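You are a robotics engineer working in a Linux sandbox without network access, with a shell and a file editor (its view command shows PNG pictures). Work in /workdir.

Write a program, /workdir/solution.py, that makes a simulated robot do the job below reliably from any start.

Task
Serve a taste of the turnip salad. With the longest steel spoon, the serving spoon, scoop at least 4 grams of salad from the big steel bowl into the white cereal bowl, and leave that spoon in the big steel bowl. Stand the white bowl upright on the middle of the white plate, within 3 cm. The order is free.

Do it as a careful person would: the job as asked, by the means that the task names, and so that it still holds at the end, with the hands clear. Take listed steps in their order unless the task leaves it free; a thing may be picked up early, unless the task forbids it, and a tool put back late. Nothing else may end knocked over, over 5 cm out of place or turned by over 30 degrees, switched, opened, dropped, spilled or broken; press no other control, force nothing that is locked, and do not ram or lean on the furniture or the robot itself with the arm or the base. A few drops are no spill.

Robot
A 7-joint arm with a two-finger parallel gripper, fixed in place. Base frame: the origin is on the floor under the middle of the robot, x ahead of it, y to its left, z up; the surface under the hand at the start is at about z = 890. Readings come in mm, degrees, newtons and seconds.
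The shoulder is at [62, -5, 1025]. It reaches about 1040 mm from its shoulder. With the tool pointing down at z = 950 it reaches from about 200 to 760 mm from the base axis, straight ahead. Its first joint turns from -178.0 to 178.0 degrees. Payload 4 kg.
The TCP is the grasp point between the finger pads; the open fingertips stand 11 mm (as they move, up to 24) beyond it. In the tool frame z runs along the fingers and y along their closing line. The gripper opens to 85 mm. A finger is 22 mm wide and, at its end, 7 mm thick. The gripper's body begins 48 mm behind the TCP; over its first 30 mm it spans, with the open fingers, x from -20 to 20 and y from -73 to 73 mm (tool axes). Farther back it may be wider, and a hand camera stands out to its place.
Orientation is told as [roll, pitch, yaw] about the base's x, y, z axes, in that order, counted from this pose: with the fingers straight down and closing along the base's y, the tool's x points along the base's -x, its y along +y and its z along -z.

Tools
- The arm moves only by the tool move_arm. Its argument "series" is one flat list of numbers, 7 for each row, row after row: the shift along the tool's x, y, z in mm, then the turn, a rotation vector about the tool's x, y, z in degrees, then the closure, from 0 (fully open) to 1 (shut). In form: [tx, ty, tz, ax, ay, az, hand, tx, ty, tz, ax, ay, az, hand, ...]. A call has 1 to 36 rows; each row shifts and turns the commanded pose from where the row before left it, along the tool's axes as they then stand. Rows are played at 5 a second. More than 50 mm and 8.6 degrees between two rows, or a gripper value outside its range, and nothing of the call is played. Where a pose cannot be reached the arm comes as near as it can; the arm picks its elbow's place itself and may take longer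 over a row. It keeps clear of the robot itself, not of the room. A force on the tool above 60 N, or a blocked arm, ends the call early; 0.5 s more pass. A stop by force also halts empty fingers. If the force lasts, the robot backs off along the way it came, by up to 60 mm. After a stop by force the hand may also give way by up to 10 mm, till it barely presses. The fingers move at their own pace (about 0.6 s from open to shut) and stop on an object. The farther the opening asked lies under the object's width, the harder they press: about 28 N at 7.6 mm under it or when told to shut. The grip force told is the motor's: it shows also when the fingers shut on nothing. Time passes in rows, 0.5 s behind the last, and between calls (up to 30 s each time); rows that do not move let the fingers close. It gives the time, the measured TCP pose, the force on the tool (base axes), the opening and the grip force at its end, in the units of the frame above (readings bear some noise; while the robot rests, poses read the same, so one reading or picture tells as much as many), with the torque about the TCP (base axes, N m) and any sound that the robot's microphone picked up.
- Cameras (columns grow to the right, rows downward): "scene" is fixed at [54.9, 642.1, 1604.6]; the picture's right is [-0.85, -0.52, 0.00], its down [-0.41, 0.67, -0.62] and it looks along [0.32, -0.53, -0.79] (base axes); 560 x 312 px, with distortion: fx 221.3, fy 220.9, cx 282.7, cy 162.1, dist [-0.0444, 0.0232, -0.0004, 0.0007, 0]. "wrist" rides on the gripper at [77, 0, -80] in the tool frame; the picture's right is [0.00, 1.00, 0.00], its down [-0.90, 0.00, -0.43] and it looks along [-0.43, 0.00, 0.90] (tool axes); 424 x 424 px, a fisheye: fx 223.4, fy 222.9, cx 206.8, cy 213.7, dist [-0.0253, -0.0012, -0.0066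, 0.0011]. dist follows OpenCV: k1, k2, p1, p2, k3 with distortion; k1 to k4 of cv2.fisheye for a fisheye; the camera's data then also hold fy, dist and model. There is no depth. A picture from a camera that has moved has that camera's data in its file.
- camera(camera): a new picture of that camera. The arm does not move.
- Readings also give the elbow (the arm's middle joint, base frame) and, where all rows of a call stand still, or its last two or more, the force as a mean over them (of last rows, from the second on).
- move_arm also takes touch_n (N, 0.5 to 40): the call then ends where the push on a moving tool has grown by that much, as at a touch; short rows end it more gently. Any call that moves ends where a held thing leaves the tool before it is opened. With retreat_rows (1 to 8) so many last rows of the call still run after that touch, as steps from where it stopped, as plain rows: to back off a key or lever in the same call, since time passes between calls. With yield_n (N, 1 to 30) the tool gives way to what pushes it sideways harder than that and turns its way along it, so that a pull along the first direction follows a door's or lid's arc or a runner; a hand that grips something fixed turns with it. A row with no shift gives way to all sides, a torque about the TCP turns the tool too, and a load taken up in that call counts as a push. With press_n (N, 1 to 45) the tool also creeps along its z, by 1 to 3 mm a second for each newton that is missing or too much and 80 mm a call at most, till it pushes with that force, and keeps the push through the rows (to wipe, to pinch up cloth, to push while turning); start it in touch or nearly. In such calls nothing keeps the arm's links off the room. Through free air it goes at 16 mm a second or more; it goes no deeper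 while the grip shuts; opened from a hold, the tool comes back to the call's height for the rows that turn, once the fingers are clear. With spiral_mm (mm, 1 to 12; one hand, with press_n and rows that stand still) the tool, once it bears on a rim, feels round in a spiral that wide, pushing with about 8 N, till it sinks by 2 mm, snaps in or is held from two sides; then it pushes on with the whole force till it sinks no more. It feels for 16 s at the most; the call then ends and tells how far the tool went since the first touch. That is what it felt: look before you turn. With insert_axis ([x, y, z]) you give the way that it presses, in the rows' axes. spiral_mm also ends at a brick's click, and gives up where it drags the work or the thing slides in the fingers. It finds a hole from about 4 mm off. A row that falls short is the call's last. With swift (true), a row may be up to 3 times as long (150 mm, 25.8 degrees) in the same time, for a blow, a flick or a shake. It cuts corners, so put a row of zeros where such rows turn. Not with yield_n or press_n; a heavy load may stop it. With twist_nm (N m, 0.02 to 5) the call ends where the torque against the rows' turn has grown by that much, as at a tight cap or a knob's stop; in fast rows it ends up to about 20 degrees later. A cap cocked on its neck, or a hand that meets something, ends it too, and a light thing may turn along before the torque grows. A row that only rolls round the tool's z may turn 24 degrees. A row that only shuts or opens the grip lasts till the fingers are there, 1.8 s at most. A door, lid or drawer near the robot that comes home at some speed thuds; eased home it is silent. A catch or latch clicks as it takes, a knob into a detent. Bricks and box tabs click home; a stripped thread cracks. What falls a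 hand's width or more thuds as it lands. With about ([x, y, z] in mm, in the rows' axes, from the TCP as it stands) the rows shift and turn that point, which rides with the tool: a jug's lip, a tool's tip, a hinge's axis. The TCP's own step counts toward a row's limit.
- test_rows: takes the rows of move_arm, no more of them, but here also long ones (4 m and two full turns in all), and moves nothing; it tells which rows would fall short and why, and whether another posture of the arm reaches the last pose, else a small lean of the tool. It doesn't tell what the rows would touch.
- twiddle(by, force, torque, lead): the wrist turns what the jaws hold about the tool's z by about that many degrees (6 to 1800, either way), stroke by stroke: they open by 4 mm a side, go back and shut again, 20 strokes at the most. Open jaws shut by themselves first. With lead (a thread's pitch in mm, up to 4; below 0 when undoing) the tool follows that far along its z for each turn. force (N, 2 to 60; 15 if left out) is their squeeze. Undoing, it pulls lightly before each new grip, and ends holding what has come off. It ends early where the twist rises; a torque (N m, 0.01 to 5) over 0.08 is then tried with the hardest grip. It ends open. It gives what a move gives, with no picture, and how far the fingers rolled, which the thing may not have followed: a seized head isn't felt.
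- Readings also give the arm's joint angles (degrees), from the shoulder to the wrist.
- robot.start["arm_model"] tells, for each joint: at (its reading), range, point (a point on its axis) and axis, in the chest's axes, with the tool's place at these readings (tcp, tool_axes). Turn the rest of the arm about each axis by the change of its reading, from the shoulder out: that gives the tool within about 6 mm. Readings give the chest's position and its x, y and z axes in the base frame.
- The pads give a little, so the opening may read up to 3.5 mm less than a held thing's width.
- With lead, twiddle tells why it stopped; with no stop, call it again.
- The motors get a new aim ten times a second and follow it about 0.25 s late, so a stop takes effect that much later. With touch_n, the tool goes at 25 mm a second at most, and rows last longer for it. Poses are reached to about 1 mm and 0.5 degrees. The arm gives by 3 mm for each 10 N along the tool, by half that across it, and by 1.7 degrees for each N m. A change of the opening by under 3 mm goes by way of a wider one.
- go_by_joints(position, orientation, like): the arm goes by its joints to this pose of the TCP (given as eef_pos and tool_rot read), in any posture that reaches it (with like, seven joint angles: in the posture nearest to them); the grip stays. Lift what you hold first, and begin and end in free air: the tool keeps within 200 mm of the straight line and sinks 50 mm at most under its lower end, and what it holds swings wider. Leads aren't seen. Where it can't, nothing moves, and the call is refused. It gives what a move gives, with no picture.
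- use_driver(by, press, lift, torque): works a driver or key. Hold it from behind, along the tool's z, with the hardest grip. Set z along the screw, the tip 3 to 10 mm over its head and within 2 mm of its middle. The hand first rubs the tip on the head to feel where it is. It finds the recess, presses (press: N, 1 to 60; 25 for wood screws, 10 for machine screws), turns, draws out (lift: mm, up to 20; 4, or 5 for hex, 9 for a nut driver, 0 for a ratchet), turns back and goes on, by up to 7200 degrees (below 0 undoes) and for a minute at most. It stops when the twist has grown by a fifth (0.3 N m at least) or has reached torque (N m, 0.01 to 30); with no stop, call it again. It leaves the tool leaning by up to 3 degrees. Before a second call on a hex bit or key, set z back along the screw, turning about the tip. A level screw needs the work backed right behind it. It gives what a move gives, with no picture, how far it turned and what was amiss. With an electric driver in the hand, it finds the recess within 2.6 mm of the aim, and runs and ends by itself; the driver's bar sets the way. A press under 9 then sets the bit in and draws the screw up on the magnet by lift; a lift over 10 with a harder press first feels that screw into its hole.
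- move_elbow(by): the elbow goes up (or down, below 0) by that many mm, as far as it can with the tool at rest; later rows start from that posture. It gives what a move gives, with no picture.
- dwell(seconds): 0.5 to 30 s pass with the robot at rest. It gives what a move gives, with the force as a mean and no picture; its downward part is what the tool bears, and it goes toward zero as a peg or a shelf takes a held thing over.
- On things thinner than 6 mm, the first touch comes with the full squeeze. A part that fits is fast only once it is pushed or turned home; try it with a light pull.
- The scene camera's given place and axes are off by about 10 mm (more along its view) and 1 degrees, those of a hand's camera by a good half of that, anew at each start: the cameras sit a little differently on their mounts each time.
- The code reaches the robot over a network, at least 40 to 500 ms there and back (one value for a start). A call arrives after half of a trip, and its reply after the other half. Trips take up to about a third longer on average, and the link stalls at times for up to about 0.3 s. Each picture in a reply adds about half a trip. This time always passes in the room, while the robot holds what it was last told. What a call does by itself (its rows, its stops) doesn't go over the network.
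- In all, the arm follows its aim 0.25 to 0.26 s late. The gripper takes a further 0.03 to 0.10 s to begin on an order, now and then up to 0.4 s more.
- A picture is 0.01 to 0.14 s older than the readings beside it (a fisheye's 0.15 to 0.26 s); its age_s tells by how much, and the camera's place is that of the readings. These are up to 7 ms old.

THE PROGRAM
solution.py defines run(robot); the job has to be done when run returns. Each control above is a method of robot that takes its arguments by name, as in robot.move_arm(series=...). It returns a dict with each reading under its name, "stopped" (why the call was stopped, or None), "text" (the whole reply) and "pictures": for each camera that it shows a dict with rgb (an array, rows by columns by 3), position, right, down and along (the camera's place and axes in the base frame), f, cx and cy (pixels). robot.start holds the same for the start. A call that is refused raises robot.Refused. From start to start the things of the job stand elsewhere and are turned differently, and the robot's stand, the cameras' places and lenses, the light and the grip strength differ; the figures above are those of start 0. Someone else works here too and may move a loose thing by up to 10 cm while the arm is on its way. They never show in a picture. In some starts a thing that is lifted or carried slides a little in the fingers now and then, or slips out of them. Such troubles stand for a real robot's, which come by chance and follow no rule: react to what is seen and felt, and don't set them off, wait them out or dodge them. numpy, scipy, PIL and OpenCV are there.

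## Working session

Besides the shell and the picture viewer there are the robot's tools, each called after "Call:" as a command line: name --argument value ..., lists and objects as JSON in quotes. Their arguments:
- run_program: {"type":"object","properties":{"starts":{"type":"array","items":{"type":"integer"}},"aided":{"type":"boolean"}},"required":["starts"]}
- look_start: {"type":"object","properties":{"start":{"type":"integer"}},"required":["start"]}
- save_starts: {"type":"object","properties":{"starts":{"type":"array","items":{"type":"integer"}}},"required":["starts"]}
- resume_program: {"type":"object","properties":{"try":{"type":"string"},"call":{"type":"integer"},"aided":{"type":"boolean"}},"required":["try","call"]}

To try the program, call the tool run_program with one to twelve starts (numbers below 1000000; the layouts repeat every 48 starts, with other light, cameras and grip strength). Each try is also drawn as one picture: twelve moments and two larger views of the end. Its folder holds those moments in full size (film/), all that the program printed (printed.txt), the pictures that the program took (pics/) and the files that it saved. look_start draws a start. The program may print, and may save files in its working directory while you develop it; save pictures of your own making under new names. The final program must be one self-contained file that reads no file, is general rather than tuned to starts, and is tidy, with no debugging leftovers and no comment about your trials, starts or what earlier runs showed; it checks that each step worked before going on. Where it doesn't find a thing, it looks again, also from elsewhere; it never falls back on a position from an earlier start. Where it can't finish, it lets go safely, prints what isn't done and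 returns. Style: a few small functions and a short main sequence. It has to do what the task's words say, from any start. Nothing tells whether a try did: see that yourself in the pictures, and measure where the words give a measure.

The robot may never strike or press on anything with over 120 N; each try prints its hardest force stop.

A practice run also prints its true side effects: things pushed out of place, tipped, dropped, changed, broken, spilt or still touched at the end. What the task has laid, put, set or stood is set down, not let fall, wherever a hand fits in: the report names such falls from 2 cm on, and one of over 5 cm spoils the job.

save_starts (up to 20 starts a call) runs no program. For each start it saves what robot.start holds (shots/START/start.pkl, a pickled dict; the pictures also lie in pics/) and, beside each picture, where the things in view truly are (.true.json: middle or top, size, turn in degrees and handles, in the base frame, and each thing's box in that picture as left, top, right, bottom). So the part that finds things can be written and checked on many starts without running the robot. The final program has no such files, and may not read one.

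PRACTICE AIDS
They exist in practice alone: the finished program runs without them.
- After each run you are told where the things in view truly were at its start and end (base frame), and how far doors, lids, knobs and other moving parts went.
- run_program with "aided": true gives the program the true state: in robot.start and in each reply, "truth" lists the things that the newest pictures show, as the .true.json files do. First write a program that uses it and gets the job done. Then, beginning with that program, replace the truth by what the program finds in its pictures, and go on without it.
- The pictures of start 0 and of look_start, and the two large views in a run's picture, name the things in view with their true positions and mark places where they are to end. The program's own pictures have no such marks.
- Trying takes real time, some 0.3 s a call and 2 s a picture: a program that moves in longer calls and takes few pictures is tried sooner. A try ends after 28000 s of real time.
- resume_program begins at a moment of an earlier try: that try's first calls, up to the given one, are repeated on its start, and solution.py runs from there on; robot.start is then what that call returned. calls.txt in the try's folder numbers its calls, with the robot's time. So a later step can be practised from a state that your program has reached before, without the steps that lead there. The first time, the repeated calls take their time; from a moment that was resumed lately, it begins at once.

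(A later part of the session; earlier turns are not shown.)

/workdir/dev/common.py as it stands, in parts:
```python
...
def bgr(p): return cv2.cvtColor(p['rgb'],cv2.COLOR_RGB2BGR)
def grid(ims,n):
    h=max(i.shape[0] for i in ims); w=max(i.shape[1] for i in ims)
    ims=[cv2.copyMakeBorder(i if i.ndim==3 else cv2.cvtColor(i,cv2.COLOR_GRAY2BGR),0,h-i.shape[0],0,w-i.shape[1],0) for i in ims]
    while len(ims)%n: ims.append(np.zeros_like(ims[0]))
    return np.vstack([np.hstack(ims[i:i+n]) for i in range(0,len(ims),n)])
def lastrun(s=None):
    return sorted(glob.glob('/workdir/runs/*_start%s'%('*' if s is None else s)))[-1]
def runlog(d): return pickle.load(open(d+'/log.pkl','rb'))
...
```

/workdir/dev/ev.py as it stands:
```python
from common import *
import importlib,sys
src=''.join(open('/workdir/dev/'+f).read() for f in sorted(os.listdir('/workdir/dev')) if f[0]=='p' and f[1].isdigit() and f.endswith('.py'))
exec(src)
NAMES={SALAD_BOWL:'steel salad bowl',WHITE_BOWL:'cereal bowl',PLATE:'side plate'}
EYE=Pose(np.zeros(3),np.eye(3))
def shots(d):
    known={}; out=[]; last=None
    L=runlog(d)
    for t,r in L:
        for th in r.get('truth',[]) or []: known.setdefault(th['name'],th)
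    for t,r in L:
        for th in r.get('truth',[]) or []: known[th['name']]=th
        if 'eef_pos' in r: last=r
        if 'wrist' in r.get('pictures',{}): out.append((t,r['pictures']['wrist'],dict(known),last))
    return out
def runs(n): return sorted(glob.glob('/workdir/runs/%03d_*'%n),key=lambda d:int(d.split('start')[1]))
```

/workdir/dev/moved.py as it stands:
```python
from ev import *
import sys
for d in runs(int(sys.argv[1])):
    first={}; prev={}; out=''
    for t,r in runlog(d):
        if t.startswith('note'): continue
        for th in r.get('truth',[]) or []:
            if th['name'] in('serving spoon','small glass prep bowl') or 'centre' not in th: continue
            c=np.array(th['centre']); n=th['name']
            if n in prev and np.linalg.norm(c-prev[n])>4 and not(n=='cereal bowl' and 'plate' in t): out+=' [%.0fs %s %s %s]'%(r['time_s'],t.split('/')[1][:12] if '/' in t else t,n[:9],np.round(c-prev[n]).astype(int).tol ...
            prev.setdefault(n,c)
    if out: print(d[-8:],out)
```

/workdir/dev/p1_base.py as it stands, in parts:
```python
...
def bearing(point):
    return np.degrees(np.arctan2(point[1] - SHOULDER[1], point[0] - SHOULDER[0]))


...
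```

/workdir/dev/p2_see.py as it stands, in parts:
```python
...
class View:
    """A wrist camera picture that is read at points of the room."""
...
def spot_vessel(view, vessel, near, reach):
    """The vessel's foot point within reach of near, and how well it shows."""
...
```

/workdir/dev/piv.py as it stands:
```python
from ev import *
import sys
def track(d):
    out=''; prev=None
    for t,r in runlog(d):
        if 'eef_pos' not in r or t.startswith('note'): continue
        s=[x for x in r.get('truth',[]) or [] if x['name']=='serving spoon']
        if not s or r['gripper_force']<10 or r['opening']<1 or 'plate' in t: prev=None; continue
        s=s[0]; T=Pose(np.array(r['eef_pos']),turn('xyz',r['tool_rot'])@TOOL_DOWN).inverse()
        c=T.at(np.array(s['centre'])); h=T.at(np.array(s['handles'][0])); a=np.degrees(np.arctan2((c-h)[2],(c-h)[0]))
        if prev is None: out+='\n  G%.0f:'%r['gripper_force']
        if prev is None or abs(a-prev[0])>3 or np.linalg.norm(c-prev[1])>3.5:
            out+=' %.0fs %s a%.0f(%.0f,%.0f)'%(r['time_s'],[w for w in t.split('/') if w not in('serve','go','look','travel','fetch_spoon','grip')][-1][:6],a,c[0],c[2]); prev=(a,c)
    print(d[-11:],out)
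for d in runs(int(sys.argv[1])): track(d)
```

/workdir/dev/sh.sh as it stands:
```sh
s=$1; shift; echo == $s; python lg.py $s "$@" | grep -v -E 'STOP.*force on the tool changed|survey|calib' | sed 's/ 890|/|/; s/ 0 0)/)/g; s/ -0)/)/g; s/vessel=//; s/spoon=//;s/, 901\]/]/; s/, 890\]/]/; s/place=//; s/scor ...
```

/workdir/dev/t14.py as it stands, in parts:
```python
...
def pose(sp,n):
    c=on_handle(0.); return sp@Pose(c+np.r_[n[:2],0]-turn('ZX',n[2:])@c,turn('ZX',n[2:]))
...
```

Call:
run_program --starts '[118,136,138,139,109,102,108,122,137,116,104,141]' --aided true

```text
start 118: the program ran to its end; ended at 388 s after 234 calls; force stops 0; side effects: none; picture: runs/016_start118/film.png
truly, at the start (base frame, mm): serving spoon middle [527.0, 569.0, 901.0], turned 52.0 degrees; steel salad bowl middle [594.0, -3.0, 953.0], turned 135.0 degrees; cereal bowl middle [389.0, 134.0, 924.0], turned 135.0 degrees; side plate middle [97.0, 359.0, 900.0], turned -129.0 degrees; measuring tablespoon middle [579.0, 244.0, 900.0], turned 83.0 degrees; small glass prep bowl middle [377.0, 334.0, 913.0], turned 135.0 degrees
truly, at the end (base frame, mm): serving spoon middle [594.0, 47.0, 992.0], turned -90.0 degrees; steel salad bowl middle [594.0, -3.0, 953.0], turned 135.0 degrees; cereal bowl middle [100.0, 355.0, 930.0], turned -159.0 degrees; side plate middle [97.0, 359.0, 900.0], turned -129.0 degrees; small glass prep bowl middle [312.0, 415.0, 913.0], turned 175.0 degrees; small glass prep bowl middle [377.0, 334.0, 913.0], turned 135.0 degrees

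start 136: the program ran to its end; ended at 38 s after 25 calls; force stops 0; side effects: none; picture: runs/016_start136/film.png
truly, at the start (base frame, mm): serving spoon middle [554.0, -761.0, 901.0], turned -177.0 degrees; steel salad bowl middle [28.0, -368.0, 953.0], turned 0.0 degrees; cereal bowl middle [270.0, -320.0, 924.0], turned 0.0 degrees; side plate middle [595.0, -272.0, 900.0], turned -89.0 degrees; small glass prep bowl middle [420.0, -453.0, 913.0], turned 0.0 degrees; measuring tablespoon middle [213.0, -532.0, 900.0], turned -52.0 degrees; small glass prep bowl middle [311.0, -549.0, 913.0], turned 80.0 degrees; small glass prep bowl middle [523.0, -464.0, 913.0], turned 40.0 degrees
truly, at the end (base frame, mm): serving spoon middle [554.0, -761.0, 901.0], turned -177.0 degrees; steel salad bowl middle [28.0, -368.0, 953.0], turned 0.0 degrees; cereal bowl middle [270.0, -320.0, 924.0], turned 0.0 degrees; side plate middle [595.0, -272.0, 900.0], turned -89.0 degrees
Nothing is done: not found: white bowl.

start 138: the program ran to its end; ended at 231 s after 130 calls; force stops 0; side effects: serving spoon was dropped, not set down; picture: runs/016_start138/film.png
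truly, at the start (base frame, mm): serving spoon middle [485.0, 668.0, 901.0], turned -85.0 degrees; steel salad bowl middle [523.0, -3.0, 953.0], turned 135.0 degrees; cereal bowl middle [330.0, 127.0, 924.0], turned -29.0 degrees; side plate middle [100.0, 252.0, 900.0], turned -48.0 degrees; small glass prep bowl middle [306.0, 334.0, 913.0], turned 135.0 degrees; small glass prep bowl middle [241.0, 415.0, 913.0], turned 175.0 degrees; small glass prep bowl middle [451.0, 325.0, 913.0], turned -145.0 degrees; measuring tablespoon middle [509.0, 244.0, 900.0], turned 83.0 degrees
truly, at the end (base frame, mm): serving spoon middle [676.0, 133.0, 907.0], turned -47.0 degrees; steel salad bowl middle [523.0, -3.0, 953.0], turned 135.0 degrees; cereal bowl middle [105.0, 253.0, 930.0], turned 23.0 degrees; side plate middle [100.0, 252.0, 900.0], turned -48.0 degrees; small glass prep bowl middle [241.0, 415.0, 913.0], turned 175.0 degrees; small glass prep bowl middle [306.0, 334.0, 913.0], turned 135.0 degrees
truly, parts that move: processor spindle turns from 0 (shut) to 360 (open) degrees: 0 at the start, 0 to 0 on the way, 0 at the end
Serving the salad is not done: the serving spoon is not to be found.

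start 139: the program ran to its end; ended at 242 s after 131 calls; force stops 0; side effects: none; picture: runs/016_start139/film.png
truly, at the start (base frame, mm): serving spoon middle [824.0, -123.0, 901.0], turned 35.0 degrees; steel salad bowl middle [315.0, -205.0, 953.0], turned 45.0 degrees; cereal bowl middle [435.0, 15.0, 924.0], turned -49.0 degrees; side plate middle [619.0, 250.0, 900.0], turned 151.0 degrees
truly, at the end (base frame, mm): serving spoon middle [349.0, -163.0, 992.0], turned -128.0 degrees; steel salad bowl middle [315.0, -205.0, 953.0], turned 45.0 degrees; cereal bowl middle [622.0, 253.0, 930.0], turned 52.0 degrees; side plate middle [619.0, 250.0, 900.0], turned 151.0 degrees; small glass prep bowl middle [653.0, 12.0, 913.0], turned 45.0 degrees; small glass prep bowl middle [733.0, 77.0, 913.0], turned 85.0 degrees; small glass prep bowl middle [643.0, -133.0, 913.0], turned 125.0 degrees

start 109: the program ran to its end; ended at 39 s after 19 calls; force stops 0; side effects: none; picture: runs/016_start109/film.png
truly, at the start (base frame, mm): serving spoon middle [668.0, 580.0, 901.0], turned -80.0 degrees; steel salad bowl middle [368.0, 78.0, 953.0], turned 90.0 degrees; cereal bowl middle [271.0, 344.0, 924.0], turned -178.0 degrees; side plate middle [261.0, 677.0, 900.0], turned -83.0 degrees; measuring tablespoon middle [532.0, 263.0, 900.0], turned 38.0 degrees; black spatula middle [628.0, 158.0, 896.0], turned 6.0 degrees; small glass prep bowl middle [549.0, 361.0, 913.0], turned 170.0 degrees; measuring teaspoon middle [659.0, 248.0, 897.0], turned 15.0 degrees; small glass prep bowl middle [453.0, 470.0, 913.0], turned 90.0 degrees
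truly, at the end (base frame, mm): serving spoon middle [668.0, 580.0, 901.0], turned -80.0 degrees; steel salad bowl middle [368.0, 78.0, 953.0], turned 90.0 degrees; cereal bowl middle [271.0, 344.0, 924.0], turned -178.0 degrees; side plate middle [261.0, 677.0, 900.0], turned -83.0 degrees; processor spindle middle [722.0, -324.0, 1089.0], turned to 0.0 degrees (shut 0.0, open 360.0)
truly, parts that move: processor spindle turns from 0 (shut) to 360 (open) degrees: 0 at the start, 0 to 0 on the way, 0 at the end
Nothing is done: not found: plate.

start 102: the program ran to its end; ended at 608 s after 318 calls; force stops 0; side effects: spilled 20 ml or g; salad bowl was pushed out of place; something was spilt; picture: runs/016_start102/film.png
truly, at the start (base frame, mm): serving spoon middle [669.0, 565.0, 901.0], turned -75.0 degrees; steel salad bowl middle [302.0, -6.0, 953.0], turned -140.0 degrees; cereal bowl middle [246.0, 330.0, 924.0], turned 177.0 degrees; side plate middle [260.0, 636.0, 900.0], turned 75.0 degrees; measuring tablespoon middle [532.0, 263.0, 900.0], turned 38.0 degrees; small glass prep bowl middle [549.0, 361.0, 913.0], turned 170.0 degrees; small glass prep bowl middle [453.0, 470.0, 913.0], turned 90.0 degrees; black spatula middle [628.0, 158.0, 896.0], turned 6.0 degrees; measuring teaspoon middle [659.0, 248.0, 897.0], turned 15.0 degrees
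truly, at the end (base frame, mm): serving spoon middle [189.0, 46.0, 892.0], turned -33.0 degrees; steel salad bowl middle [329.0, 174.0, 953.0], turned -115.0 degrees; cereal bowl middle [262.0, 639.0, 930.0], turned -89.0 degrees; side plate middle [260.0, 636.0, 900.0], turned 75.0 degrees; small glass prep bowl middle [453.0, 470.0, 913.0], turned 90.0 degrees; small glass prep bowl middle [464.0, 573.0, 913.0], turned 130.0 degrees; small glass prep bowl middle [549.0, 361.0, 913.0], turned 170.0 degrees
Serving the salad is not done: the spoon could not be laid into the steel bowl.

start 108: the program ran to its end; ended at 342 s after 183 calls; force stops 0; side effects: none; picture: runs/016_start108/film.png
truly, at the start (base frame, mm): serving spoon middle [720.0, 430.0, 901.0], turned 98.0 degrees; steel salad bowl middle [418.0, 28.0, 953.0], turned 90.0 degrees; cereal bowl middle [353.0, 248.0, 924.0], turned -3.0 degrees; side plate middle [318.0, 625.0, 900.0], turned 180.0 degrees
truly, at the end (base frame, mm): serving spoon middle [416.0, 83.0, 992.0], turned -85.0 degrees; steel salad bowl middle [418.0, 28.0, 953.0], turned 90.0 degrees; cereal bowl middle [319.0, 625.0, 930.0], turned 106.0 degrees; side plate middle [318.0, 625.0, 900.0], turned 180.0 degrees; small glass prep bowl middle [514.0, 523.0, 913.0], turned 130.0 degrees; small glass prep bowl middle [503.0, 420.0, 913.0], turned 90.0 degrees

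start 122: the program ran to its end; ended at 778 s after 460 calls; force stops 0; side effects: none; picture: runs/016_start122/film.png
truly, at the start (base frame, mm): serving spoon middle [690.0, 448.0, 901.0], turned 176.0 degrees; steel salad bowl middle [302.0, -33.0, 953.0], turned -85.0 degrees; cereal bowl middle [244.0, 216.0, 924.0], turned 120.0 degrees; side plate middle [290.0, 490.0, 900.0], turned 90.0 degrees; measuring tablespoon middle [532.0, 163.0, 900.0], turned 38.0 degrees; black spatula middle [628.0, 58.0, 896.0], turned 6.0 degrees; small glass prep bowl middle [549.0, 261.0, 913.0], turned 170.0 degrees; measuring teaspoon middle [659.0, 148.0, 897.0], turned 15.0 degrees
truly, at the end (base frame, mm): steel salad bowl middle [302.0, -33.0, 953.0], turned -85.0 degrees; cereal bowl middle [294.0, 493.0, 930.0], turned -167.0 degrees; side plate middle [290.0, 490.0, 900.0], turned 90.0 degrees; small glass prep bowl middle [453.0, 370.0, 913.0], turned 90.0 degrees; small glass prep bowl middle [464.0, 473.0, 913.0], turned 130.0 degrees; small glass prep bowl middle [549.0, 261.0, 913.0], turned 170.0 degrees; measuring tablespoon middle [532.0, 163.0, 900.0], turned 38.0 degrees
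Serving the salad is not done: the white bowl holds too little salad.

start 137: the program ran to its end; ended at 251 s after 123 calls; force stops 0; side effects: none; picture: runs/016_start137/film.png
truly, at the start (base frame, mm): serving spoon middle [644.0, 574.0, 901.0], turned -91.0 degrees; steel salad bowl middle [310.0, 9.0, 953.0], turned -7.0 degrees; cereal bowl middle [247.0, 326.0, 924.0], turned -142.0 degrees; side plate middle [258.0, 559.0, 900.0], turned -82.0 degrees; measuring tablespoon middle [532.0, 263.0, 900.0], turned 38.0 degrees; black spatula middle [628.0, 158.0, 896.0], turned 6.0 degrees; small glass prep bowl middle [549.0, 361.0, 913.0], turned 170.0 degrees; measuring teaspoon middle [659.0, 248.0, 897.0], turned 15.0 degrees
truly, at the end (base frame, mm): steel salad bowl middle [310.0, 10.0, 953.0], turned -5.0 degrees; cereal bowl middle [258.0, 562.0, 930.0], turned -53.0 degrees; side plate middle [258.0, 559.0, 900.0], turned -82.0 degrees; small glass prep bowl middle [453.0, 470.0, 913.0], turned 90.0 degrees; small glass prep bowl middle [464.0, 573.0, 913.0], turned 130.0 degrees; small glass prep bowl middle [549.0, 361.0, 913.0], turned 170.0 degrees; measuring tablespoon middle [532.0, 263.0, 900.0], turned 38.0 degrees

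start 116: the program ran to its end; ended at 357 s after 172 calls; force stops 0; side effects: none; picture: runs/016_start116/film.png
truly, at the start (base frame, mm): serving spoon middle [670.0, 480.0, 901.0], turned 98.0 degrees; steel salad bowl middle [368.0, 78.0, 953.0], turned 90.0 degrees; cereal bowl middle [248.0, 315.0, 924.0], turned 120.0 degrees; side plate middle [290.0, 590.0, 900.0], turned 90.0 degrees; measuring tablespoon middle [532.0, 263.0, 900.0], turned 38.0 degrees; black spatula middle [628.0, 158.0, 896.0], turned 6.0 degrees
truly, at the end (base frame, mm): serving spoon middle [356.0, 129.0, 989.0], turned -74.0 degrees; steel salad bowl middle [368.0, 78.0, 953.0], turned 90.0 degrees; cereal bowl middle [291.0, 592.0, 930.0], turned -151.0 degrees; side plate middle [290.0, 590.0, 900.0], turned 90.0 degrees; small glass prep bowl middle [453.0, 470.0, 913.0], turned 90.0 degrees; small glass prep bowl middle [464.0, 573.0, 913.0], turned 130.0 degrees; small glass prep bowl middle [549.0, 361.0, 913.0], turned 170.0 degrees; measuring tablespoon middle [532.0, 263.0, 900.0], turned 38.0 degrees

start 104: the program ran to its end; ended at 346 s after 193 calls; force stops 0; side effects: none; picture: runs/016_start104/film.png
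truly, at the start (base frame, mm): serving spoon middle [661.0, 548.0, 901.0], turned -60.0 degrees; steel salad bowl middle [368.0, 28.0, 953.0], turned 90.0 degrees; cereal bowl middle [320.0, 270.0, 924.0], turned 90.0 degrees; side plate middle [251.0, 496.0, 900.0], turned -91.0 degrees; small glass prep bowl middle [453.0, 420.0, 913.0], turned 90.0 degrees; measuring tablespoon middle [532.0, 213.0, 900.0], turned 38.0 degrees; small glass prep bowl middle [549.0, 311.0, 913.0], turned 170.0 degrees
truly, at the end (base frame, mm): serving spoon middle [364.0, 79.0, 994.0], turned -84.0 degrees; steel salad bowl middle [368.0, 28.0, 953.0], turned 90.0 degrees; cereal bowl middle [252.0, 498.0, 930.0], turned 166.0 degrees; side plate middle [251.0, 496.0, 900.0], turned -91.0 degrees; small glass prep bowl middle [453.0, 420.0, 913.0], turned 90.0 degrees; small glass prep bowl middle [464.0, 523.0, 913.0], turned 130.0 degrees; small glass prep bowl middle [549.0, 311.0, 913.0], turned 170.0 degrees; measuring tablespoon middle [532.0, 213.0, 900.0], turned 38.0 degrees
truly, parts that move: processor spindle turns from 0 (shut) to 360 (open) degrees: 0 at the start, 0 to 0 on the way, 0 at the end

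start 141: the program ran to its end; ended at 748 s after 430 calls; force stops 0; side effects: none; picture: runs/016_start141/film.png
truly, at the start (base frame, mm): serving spoon middle [763.0, 493.0, 901.0], turned 171.0 degrees; steel salad bowl middle [368.0, 28.0, 953.0], turned 90.0 degrees; cereal bowl middle [292.0, 268.0, 924.0], turned 159.0 degrees; side plate middle [290.0, 540.0, 900.0], turned 90.0 degrees; small glass prep bowl middle [453.0, 420.0, 913.0], turned 90.0 degrees; measuring tablespoon middle [532.0, 213.0, 900.0], turned 38.0 degrees; small glass prep bowl middle [549.0, 311.0, 913.0], turned 170.0 degrees; small glass prep bowl middle [464.0, 523.0, 913.0], turned 130.0 degrees
truly, at the end (base frame, mm): serving spoon middle [361.0, 86.0, 990.0], turned -86.0 degrees; steel salad bowl middle [368.0, 28.0, 953.0], turned 90.0 degrees; cereal bowl middle [292.0, 542.0, 930.0], turned -108.0 degrees; side plate middle [290.0, 540.0, 900.0], turned 90.0 degrees; small glass prep bowl middle [453.0, 420.0, 913.0], turned 90.0 degrees; small glass prep bowl middle [464.0, 523.0, 913.0], turned 130.0 degrees; small glass prep bowl middle [549.0, 311.0, 913.0], turned 170.0 degrees; measuring tablespoon middle [532.0, 213.0, 900.0], turned 38.0 degrees
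Serving the salad is not done: the white bowl holds too little salad.
```

```bash
cd /workdir/dev; python lg.py 102 | grep -v -E 'survey|calib' | sed 's/ 890|/|/; s/ 0 0)/)/g; s/ -0)/)/g; s/vessel=//; s/spoon=//;s/, 901\]/]/; s/, 890\]/]/; s/place=//; s/score=//; s/ was=([^)]*)//; s/op 8[45].[0-9]//; s/, /,/g; s/  */ /g; s/stopped in row//; s/the force on the tool changed b/F/' | cut -c1-120 | head -48; python moved.py 16
```

```text
34s p7 locate white bowl [244,330] 0.85 true [246,330]
60s p11 locate steel bowl [302,-7] 0.78 true [302,-6]
70s p13 spoon (668 562|-74) true [669,565] y-75 t0
74s p14 plan grip=(25.0,180,50,-10) (638 532|-94) 
82s p15 still (667 564|-75) off=1.82 0.85 op 26.5 true [669,565] y-75 t0
 86s STOP e/fetch_spoon/slide_spoon/pinch_spoon/go  13: F [] [673,533,916]
88s p16 still (668 562|-75) off=0.17 0.81 op 26.5 true [669,565] y-75 t0
90s p16 gripped op 9.1 
95s p16 slid op 9.1 
108s p18 spoon (639 534|-94) true [640,536] y-95 t0
114s p19 roll (639 534|-94) roll=0.00 true [640,536] y-95 t0
114s p19 grip grip=(-10.0,180,30,-0.0) 
121s p20 still (636 536|-96) off=3.07 0.81 op 26.3 true [640,536] y-95 t0
 125s STOP ve/fetch_spoon/lift_spoon/pinch_spoon/go  14: F [] [640,540,916]
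127s p21 still (636 536|-96) off=3.14 0.81 op 26.3 true [640,536] y-95 t0
129s p21 gripped op 12.2 
134s p21 up op 12.2 
148s p22 regauge (302 -142 1146|-90 -8) 0.63 op 12.2 true [302,-140,1154] y-91 t7
148s p22 stands steel bowl [302,-7] 0.72 op 12.2 true [302,-5]
 160s STOP serve/lay_in_bowl/go  19: F [] [304,47,1014]
160s p22 laid (304 51 985|-90 22 0) tip=64.44 op 11.5 true [304,49,993] y-91 t26
178s p23 stands steel bowl [301,-5] 0.48 true [302,-5]
178s p23 resting (304 53 984|-92 24 0) 0.58 true [304,47,991] y-91 t26
187s p23 regripped op 9.2 
200s p24 regauge (304 82 1058|-90 0) 0.22 op 9.2 true [302,79,1066] y-91 t2
209s p25 regauge (209 412 1060|-66 3) 0.48 op 9.2 true [211,408,1067] y-66 t5
209s p25 stands white bowl [245,330] 0.09 op 9.2 true [246,330]
 211s STOP serve/pour/look/travel/go None row 3 (row 3: joint 6 at its end (1 is at the shoulder); short by 0.0 mm and 3
212s p26 regauge (209 410 1057|-66 -7) 0.39 op 9.2 true [210,408,1065] y-66 t4
212s p26 stands white bowl [245,331] 0.08 op 9.2 true [246,330]
214s p27 regauge (206 410 1057|-65 -7 0) 0.37 op 9.2 true [209,408,1065] y-65 t5
214s p27 stands white bowl [245,330] 0.08 op 9.2 true [246,330]
216s p28 regauge (206 410 1057|-65 -6 0) 0.39 op 9.2 true [209,408,1065] y-65 t5
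216s p28 stands white bowl [245,330] 0.08 op 9.2 true [246,330]
224s p29 regauge (304 136 1162|-90 32 0) 0.23 op 9.2 true [305,129,1165] y-90 t31
224s p29 stands steel bowl [301,-6] 0.50 op 9.2 true [302,-5]
 234s STOP serve/lay_in_bowl/go  20: F [] [304,32,988]
234s p29 laid (303 54 978|-90 23) tip=54.43 op 9.2 true [304,49,986] y-90 t31
246s p30 locate white bowl [246,330] 0.85 true [246,330]
246s p30 area area=0 
251s p31 stands steel bowl [301,-5] 0.49 true [302,-5]
251s p31 resting (303 54 978|-91 29 0) 0.55 true [304,49,986] y-91 t31
262s p31 regripped op 9.2 
275s p32 regauge (301 90 1067|-91 33) 0.31 op 9.2 true [301,80,1064] y-90 t3
 285s STOP serve/pour/look/travel/go None row 28 (row 28: joint 6 at its end (1 is at the shoulder); short by 13.0 mm an
286s p33 regauge (249 367 1064|-68 20 0) 0.09 op 9.2 true [256,350,1060] y-68 t41
286s p33 stands white bowl [147,182] 0.01 op 9.2 true [246,330]
 288s STOP serve/pour/look/travel/go None row 2 (row 2: joint 6 at its end (1 is at the shoulder); short by 12.0 mm and 
start102  [485s scoop steel sal [-1, 7, 0]] [493s scoop steel sal [2, -26, 0]] [504s pour steel sal [20, 200, 0]] [504s pour cereal bo [-2, 4, 0]] [577s lift_bowl steel sal [5, -4, 2]]
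start118  [333s survey cereal bo [-289, 221, 6]]
start122  [727s survey cereal bo [50, 277, 6]]
start137  [69s lift_spoon steel sal [-3, 2, 2]]
```

View /workdir/runs/016_start102/film.png

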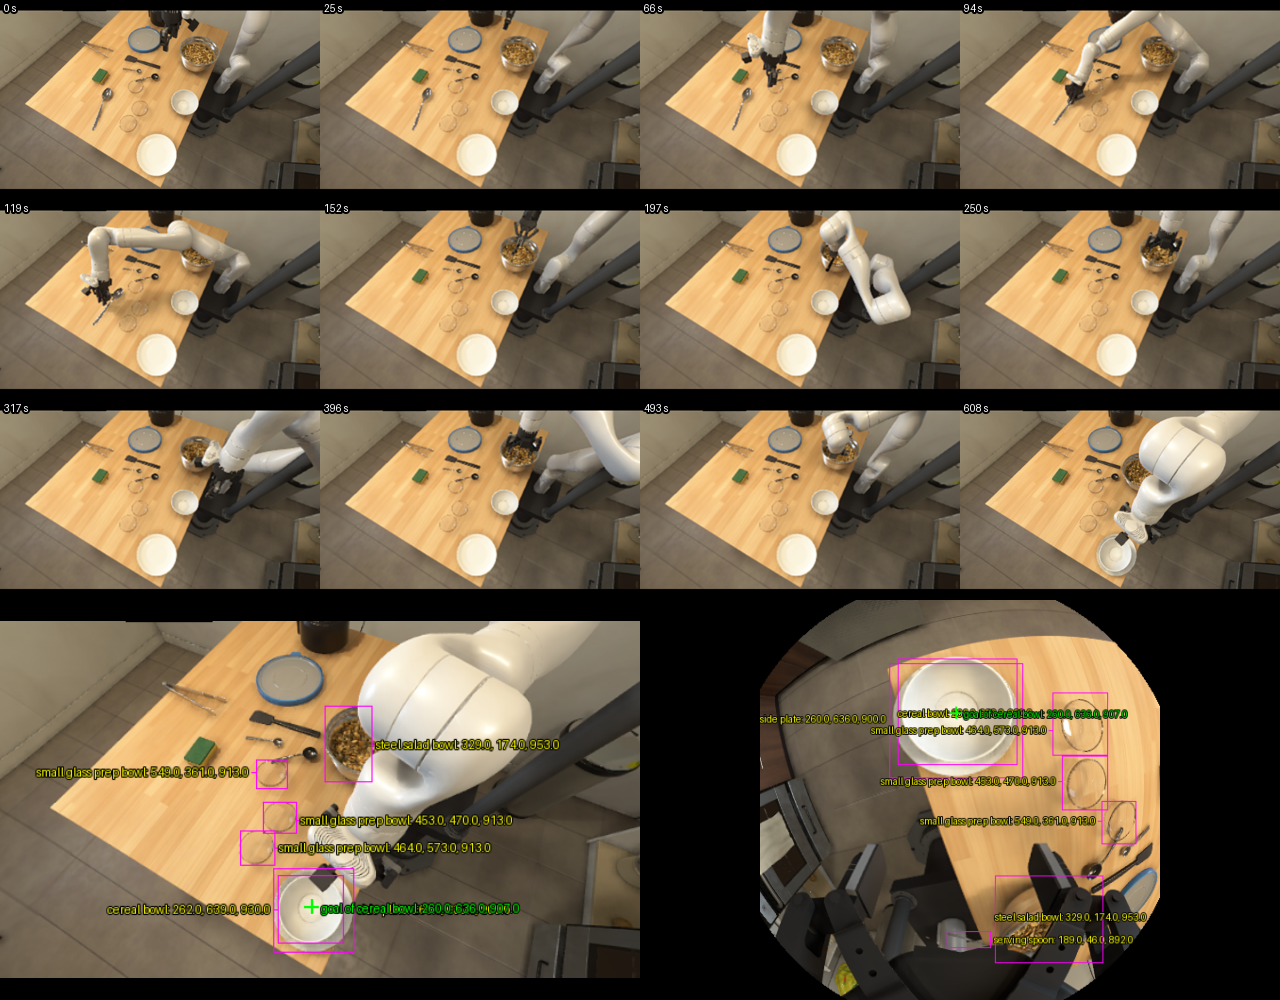

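```bash
cd /workdir/dev; cat > sh.sh <<'E'
s=$1; shift; echo == $s; python lg.py $s "$@" | grep -v -E 'STOP.*force on the tool changed|survey|calib' | sed 's/ 890|/|/; s/ 0 0)/)/g; s/ -0)/)/g; s/ 0)/)/g; s/vessel=//; s/spoon=//;s/, 901\]/]/; s/, 890\]/]/; s/place=//; s/score=//; s/ was=([^)]*)//; s/op 8[45].[0-9]//; s/, /,/g; s/  */ /g; s/(1 is at the shoulder)//; s/None row [0-9]* (row//' | cut -c1-110
E
sh sh.sh 122 regauge 'stands' area poured SLIP | sed -n 1,26p; sh sh.sh 141 regauge 'stands' area poured SLIP | sed -n 1,18p; sh sh.sh 138 | sed -n 3,20p
```

```text
== 122
118s p20 regauge (285 -168 1149|-97 -24) 0.61 op 11.6 true [286,-162,1158] y-97 t24
118s p20 stands steel bowl [302,-34] 0.78 op 11.6 true [302,-33]
144s p21 stands steel bowl [302,-34] 0.44 true [302,-33]
166s p22 regauge (310 54 1055|-97 -9) 0.32 op 8.9 true [313,62,1067] y-97 t9
173s p23 regauge (206 291 1056|-62 -10) 0.35 op 8.9 true [204,299,1068] y-62 t9
173s p23 stands white bowl [106,78] 0.12 op 8.9 true [244,216]
175s p24 regauge (201 298 1064|-62 19) 0.34 op 8.9 true [204,299,1069] y-62 t7
175s p24 stands white bowl [112,90] 0.11 op 8.9 true [244,216]
179s p25 regauge (200 296 1062|-62 14) 0.23 op 8.9 true [208,294,1061] y-62 t33
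179s p25 stands white bowl [135,67] 0.11 op 8.9 true [244,216]
181s p26 regauge (203 297 1062|-62 14) 0.20 op 8.9 true [208,294,1061] y-62 t33
181s p26 stands white bowl [136,69] 0.11 op 8.9 true [244,216]
187s p27 regauge (316 114 1176|-97 59) 0.22 op 8.9 true [318,111,1172] y-97 t13
187s p27 stands steel bowl [302,-31] 0.56 op 8.9 true [302,-33]
204s p28 area area=0 
208s p29 stands steel bowl [302,-34] 0.46 true [302,-33]
231s p30 regauge (312 64 1067|-97 30) 0.16 op 9.2 true [311,56,1067] y-97 t6
238s p31 regauge (205 292 1056|-62 -7) 0.51 op 9.2 true [205,294,1067] y-63 t5
238s p31 stands white bowl [110,76] 0.13 op 9.2 true [244,216]
240s p32 regauge (205 293 1056|-62 -6) 0.46 op 9.2 true [205,294,1068] y-62 t6
240s p32 stands white bowl [110,86] 0.12 op 9.2 true [244,216]
242s p33 regauge (205 293 1056|-62 -8) 0.46 op 9.2 true [204,294,1067] y-62 t8
242s p33 stands white bowl [110,81] 0.12 op 9.2 true [244,216]
244s p34 regauge (206 293 1056|-62 -10) 0.49 op 9.2 true [204,294,1067] y-62 t8
244s p34 stands white bowl [245,217] 0.12 op 9.2 true [244,216]
== 141
132s p22 regauge (377 -101 1146|-84 -6) 0.34 op 11.6 true [380,-101,1157] y-84 t16
132s p22 stands steel bowl [368,27] 0.62 op 11.6 true [368,28]
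158s p23 stands steel bowl [368,27] 0.54 true [368,28]
180s p24 regauge (358 112 1054|-84 -11) 0.30 op 9.0 true [359,117,1065] y-85 t7
188s p25 regauge (228 341 1058|-55 -1) 0.53 op 9.0 true [228,343,1068] y-55 t4
188s p25 stands white bowl [120,111] 0.09 op 9.0 true [292,268]
190s p26 regauge (228 339 1057|-55 -8) 0.54 op 9.0 true [228,342,1066] y-55 t11
190s p26 stands white bowl [117,114] 0.10 op 9.0 true [292,268]
192s p27 regauge (228 339 1057|-55 -8) 0.54 op 9.0 true [228,342,1066] y-55 t11
192s p27 stands white bowl [117,114] 0.10 op 9.0 true [292,268]
193s p28 regauge (229 339 1056|-55 -8) 0.54 op 9.0 true [229,342,1066] y-55 t11
193s p28 stands white bowl [117,114] 0.10 op 9.0 true [292,268]
199s p29 regauge (350 171 1171|-84 47) 0.30 op 9.0 true [353,165,1169] y-84 t16
199s p29 stands steel bowl [367,29] 0.60 op 9.0 true [368,28]
210s p30 regauge (349 172 1173|-84 47) 0.19 op 9.0 true [352,167,1171] y-84 t16
210s p30 stands steel bowl [368,29] 0.59 op 9.0 true [368,28]
225s p31 area area=0 
54s p12 locate steel bowl [522,-4] 0.74 true [523,-3]
66s p14 spoon (484 666|-84) true [485,668] y-85 t0
71s p15 roll (484 666|-84) roll=0.00 true [485,668] y-85 t0
71s p15 grip grip=(-10.0,180,30,-0.0) 
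78s p16 still (485 667|-83) off=1.90 0.78 op 26.3 true [485,668] y-85 t0
83s p17 still (485 667|-84) off=1.34 0.79 op 26.3 true [485,668] y-85 t0
85s p17 gripped op 11.7 
89s p17 up op 11.7 
 101s STOP serve/lay_in_bowl/look/travel/go stopped in row 18: the held thing left the tool; t [] [604,28,1157
102s p18 SLIPPED op 0.0 
 106s STOP serve/let_go/go  5: joint 6 at its end ; short by 17.0 mm and 0.0 degrees) [576,19,1219]
119s p19 stands steel bowl [523,-4] 0.51 true [523,-3]
119s p19 resting (530 105 998|-105 41) 0.24 true [676,133,907] y-47 t11
182s p29 locate plate [99,252] 0.88 true [100,252]
186s p30 locate white bowl [330,127] 0.87 true [330,127]
186s p30 off off=262.62 
193s p31 stands white bowl [331,124] 0.49 op 42.0 true [330,127]
197s p32 stands white bowl [330,122] 0.29 op 42.0 true [330,127]
```

```bash
cd /workdir/dev; cat > t29.py <<'E'
from ev import *
ims=[]
for s in (136,109):
    for t,pic,known,last in shots(lastrun(s)):
        v=View(pic,EYE,85); o='%d b%.0f'%(s,bearing(last['eef_pos']))
        for ves in NAMES:
            p,sc=spot_vessel(v,ves,v.pose.p,420); th=known.get(NAMES[ves])
            o+=' | %.2f e%.0f'%(sc,np.linalg.norm(p[:2]-th['centre'][:2]) if th else -1)
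        print(o); ims.append(cv2.resize(bgr(pic),None,fx=.7,fy=.7,interpolation=cv2.INTER_AREA))
cv2.imwrite('out/a.png',grid(ims,5))
E
python t29.py
```

```text
136 b-47 | 0.16 e18 | 0.62 e7 | 0.72 e7
136 b-47 | 0.11 e31 | 0.57 e10 | 0.75 e21
136 b-27 | 0.11 e244 | 0.50 e15 | 0.69 e16
136 b3 | 0.09 e560 | 0.49 e318 | 0.69 e25
136 b28 | 0.07 e883 | 0.52 e324 | 0.68 e35
136 b-82 | 0.35 e9 | 0.53 e16 | 0.61 e23
136 b-96 | 0.37 e16 | 0.46 e18 | 0.47 e779
136 b-61 | 0.28 e26 | 0.57 e9 | 0.76 e23
136 b-116 | 0.40 e15 | 0.39 e460 | 0.45 e788
109 b23 | 0.81 e6 | 0.80 e7 | 0.44 e312
109 b23 | 0.60 e9 | 0.64 e18 | 0.40 e815
109 b61 | 0.08 e235 | 0.84 e4 | 0.52 e9
109 b38 | 0.47 e7 | 0.86 e14 | 0.53 e10
109 b9 | 0.59 e10 | 0.39 e20 | 0.40 e833
109 b77 | 0.09 e236 | 0.83 e1 | 0.53 e6
109 b-16 | 0.25 e13 | 0.35 e543 | 0.39 e837
```

View /workdir/dev/out/a.png

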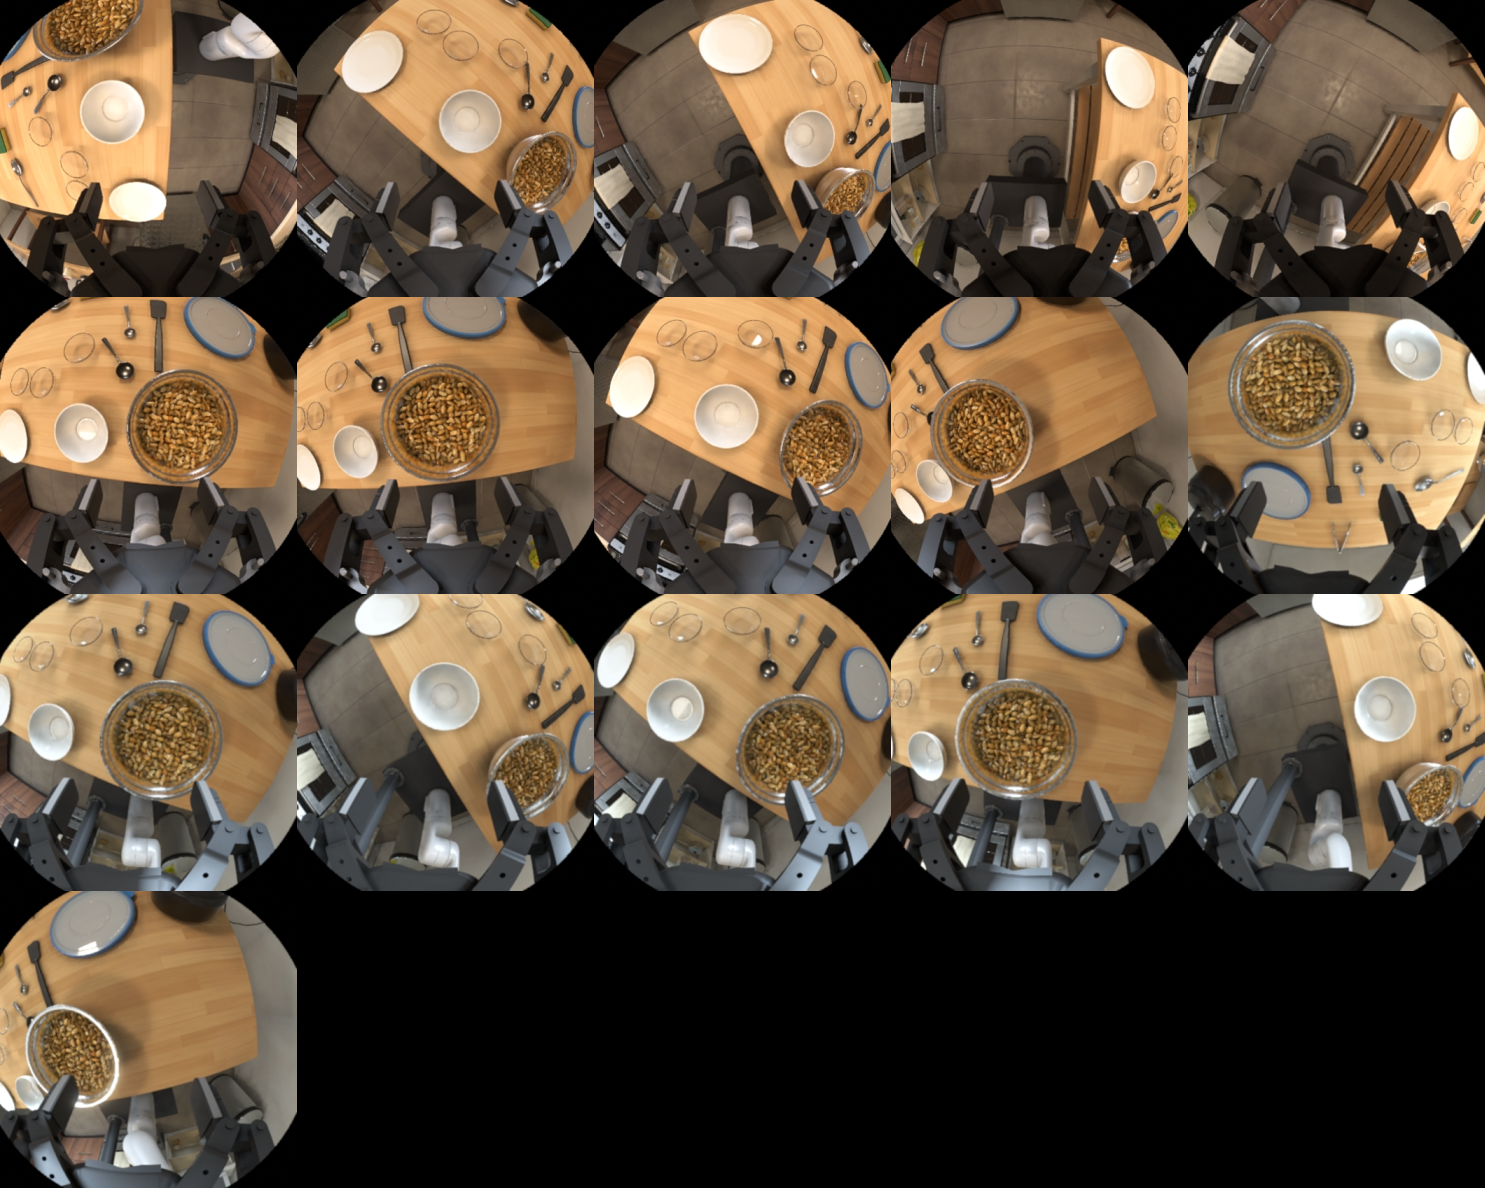

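```bash
cd /workdir/dev; python piv.py 16 | grep -E 'start|take_f' | awk '/start/{n=0;printf "\n%s",$1;next}{n++; if(n<=3)printf " %s",$0}' | sed 's/  */ /g; s/[0-9]*s take_f //g' | cut -c1-230; cat > t30.py <<'E'
from ev import *
ims=[]
for s,i in ((102,24),(122,22),(141,24),(118,None),(108,None)):
    S=shots(lastrun(s)); i=i or next(k for k,x in enumerate(S) if 'pour' in x[0]); ims.append(bgr(S[i][1])[0:330,40:380])
S=shots(lastrun(138))
for i in range(18,28):
    if 'serving spoon' in [x['name'] for x in [r for t,r in runlog(lastrun(138)) if 'wrist' in r.get('pictures',{})][i].get('truth',[])] and len(ims)<8: ims.append(bgr(S[i][1])[0:330,40:380])
cv2.imwrite('out/a.png',grid(ims,4))
E
python t30.py
```

```text
16_start102 G40: a31(-16,2) 189s scoop a34(-16,1) 208s pour a42(-17,0) 230s lay_in a47(-16,-1) G40: a33(-17,2) 278s scoop a37(-17,1) 303s lay_in a40(-17,1) G40: a30(-17,1) 369s lay_in a37(-17,-1) 381s lay_in a41(-18,-0)
16_start104 G38: a29(-15,0) 177s scoop a37(-16,-0) 208s lay_in a40(-15,-1) G38: a31(-17,3) 241s scoop a35(-16,4) 266s lay_in a38(-16,3)
16_start108 G40: a30(-16,1) 216s scoop a35(-17,1) 240s pour a40(-16,-0)
16_start109
16_start116 G30: a28(-22,-2) G31: a30(-15,1) 238s scoop a34(-15,-0)
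16_start118 G42: a30(-16,1) 154s scoop a34(-16,-0) 164s pour a38(-16,-0) 176s lay_in a43(-16,-2) 183s lay_in a48(-17,-2) G42: a34(-14,8) 217s scoop a44(-14,2)
16_start122 G36: a27(-22,-4) G37: a28(-15,-1) 230s scoop a32(-16,-1) 259s lay_in a36(-16,-2) 260s lay_in a43(-16,-2) G37: a28(-16,-0) 322s lay_in a38(-17,-1) 323s lay_in a46(-17,-3)
16_start136
16_start137 G36: a28(-17,1) 138s scoop a31(-16,2)
16_start138
16_start139 G41: a29(-15,0) 152s pour a33(-17,1)
16_start141 G44: a28(-20,-1) G44: a30(-17,1) 251s scoop a33(-17,1) G43: a26(-13,-5) 320s scoop a31(-14,-5) 345s lay_in a38(-14,-5) 347s lay_in a47(-14,-6)
```

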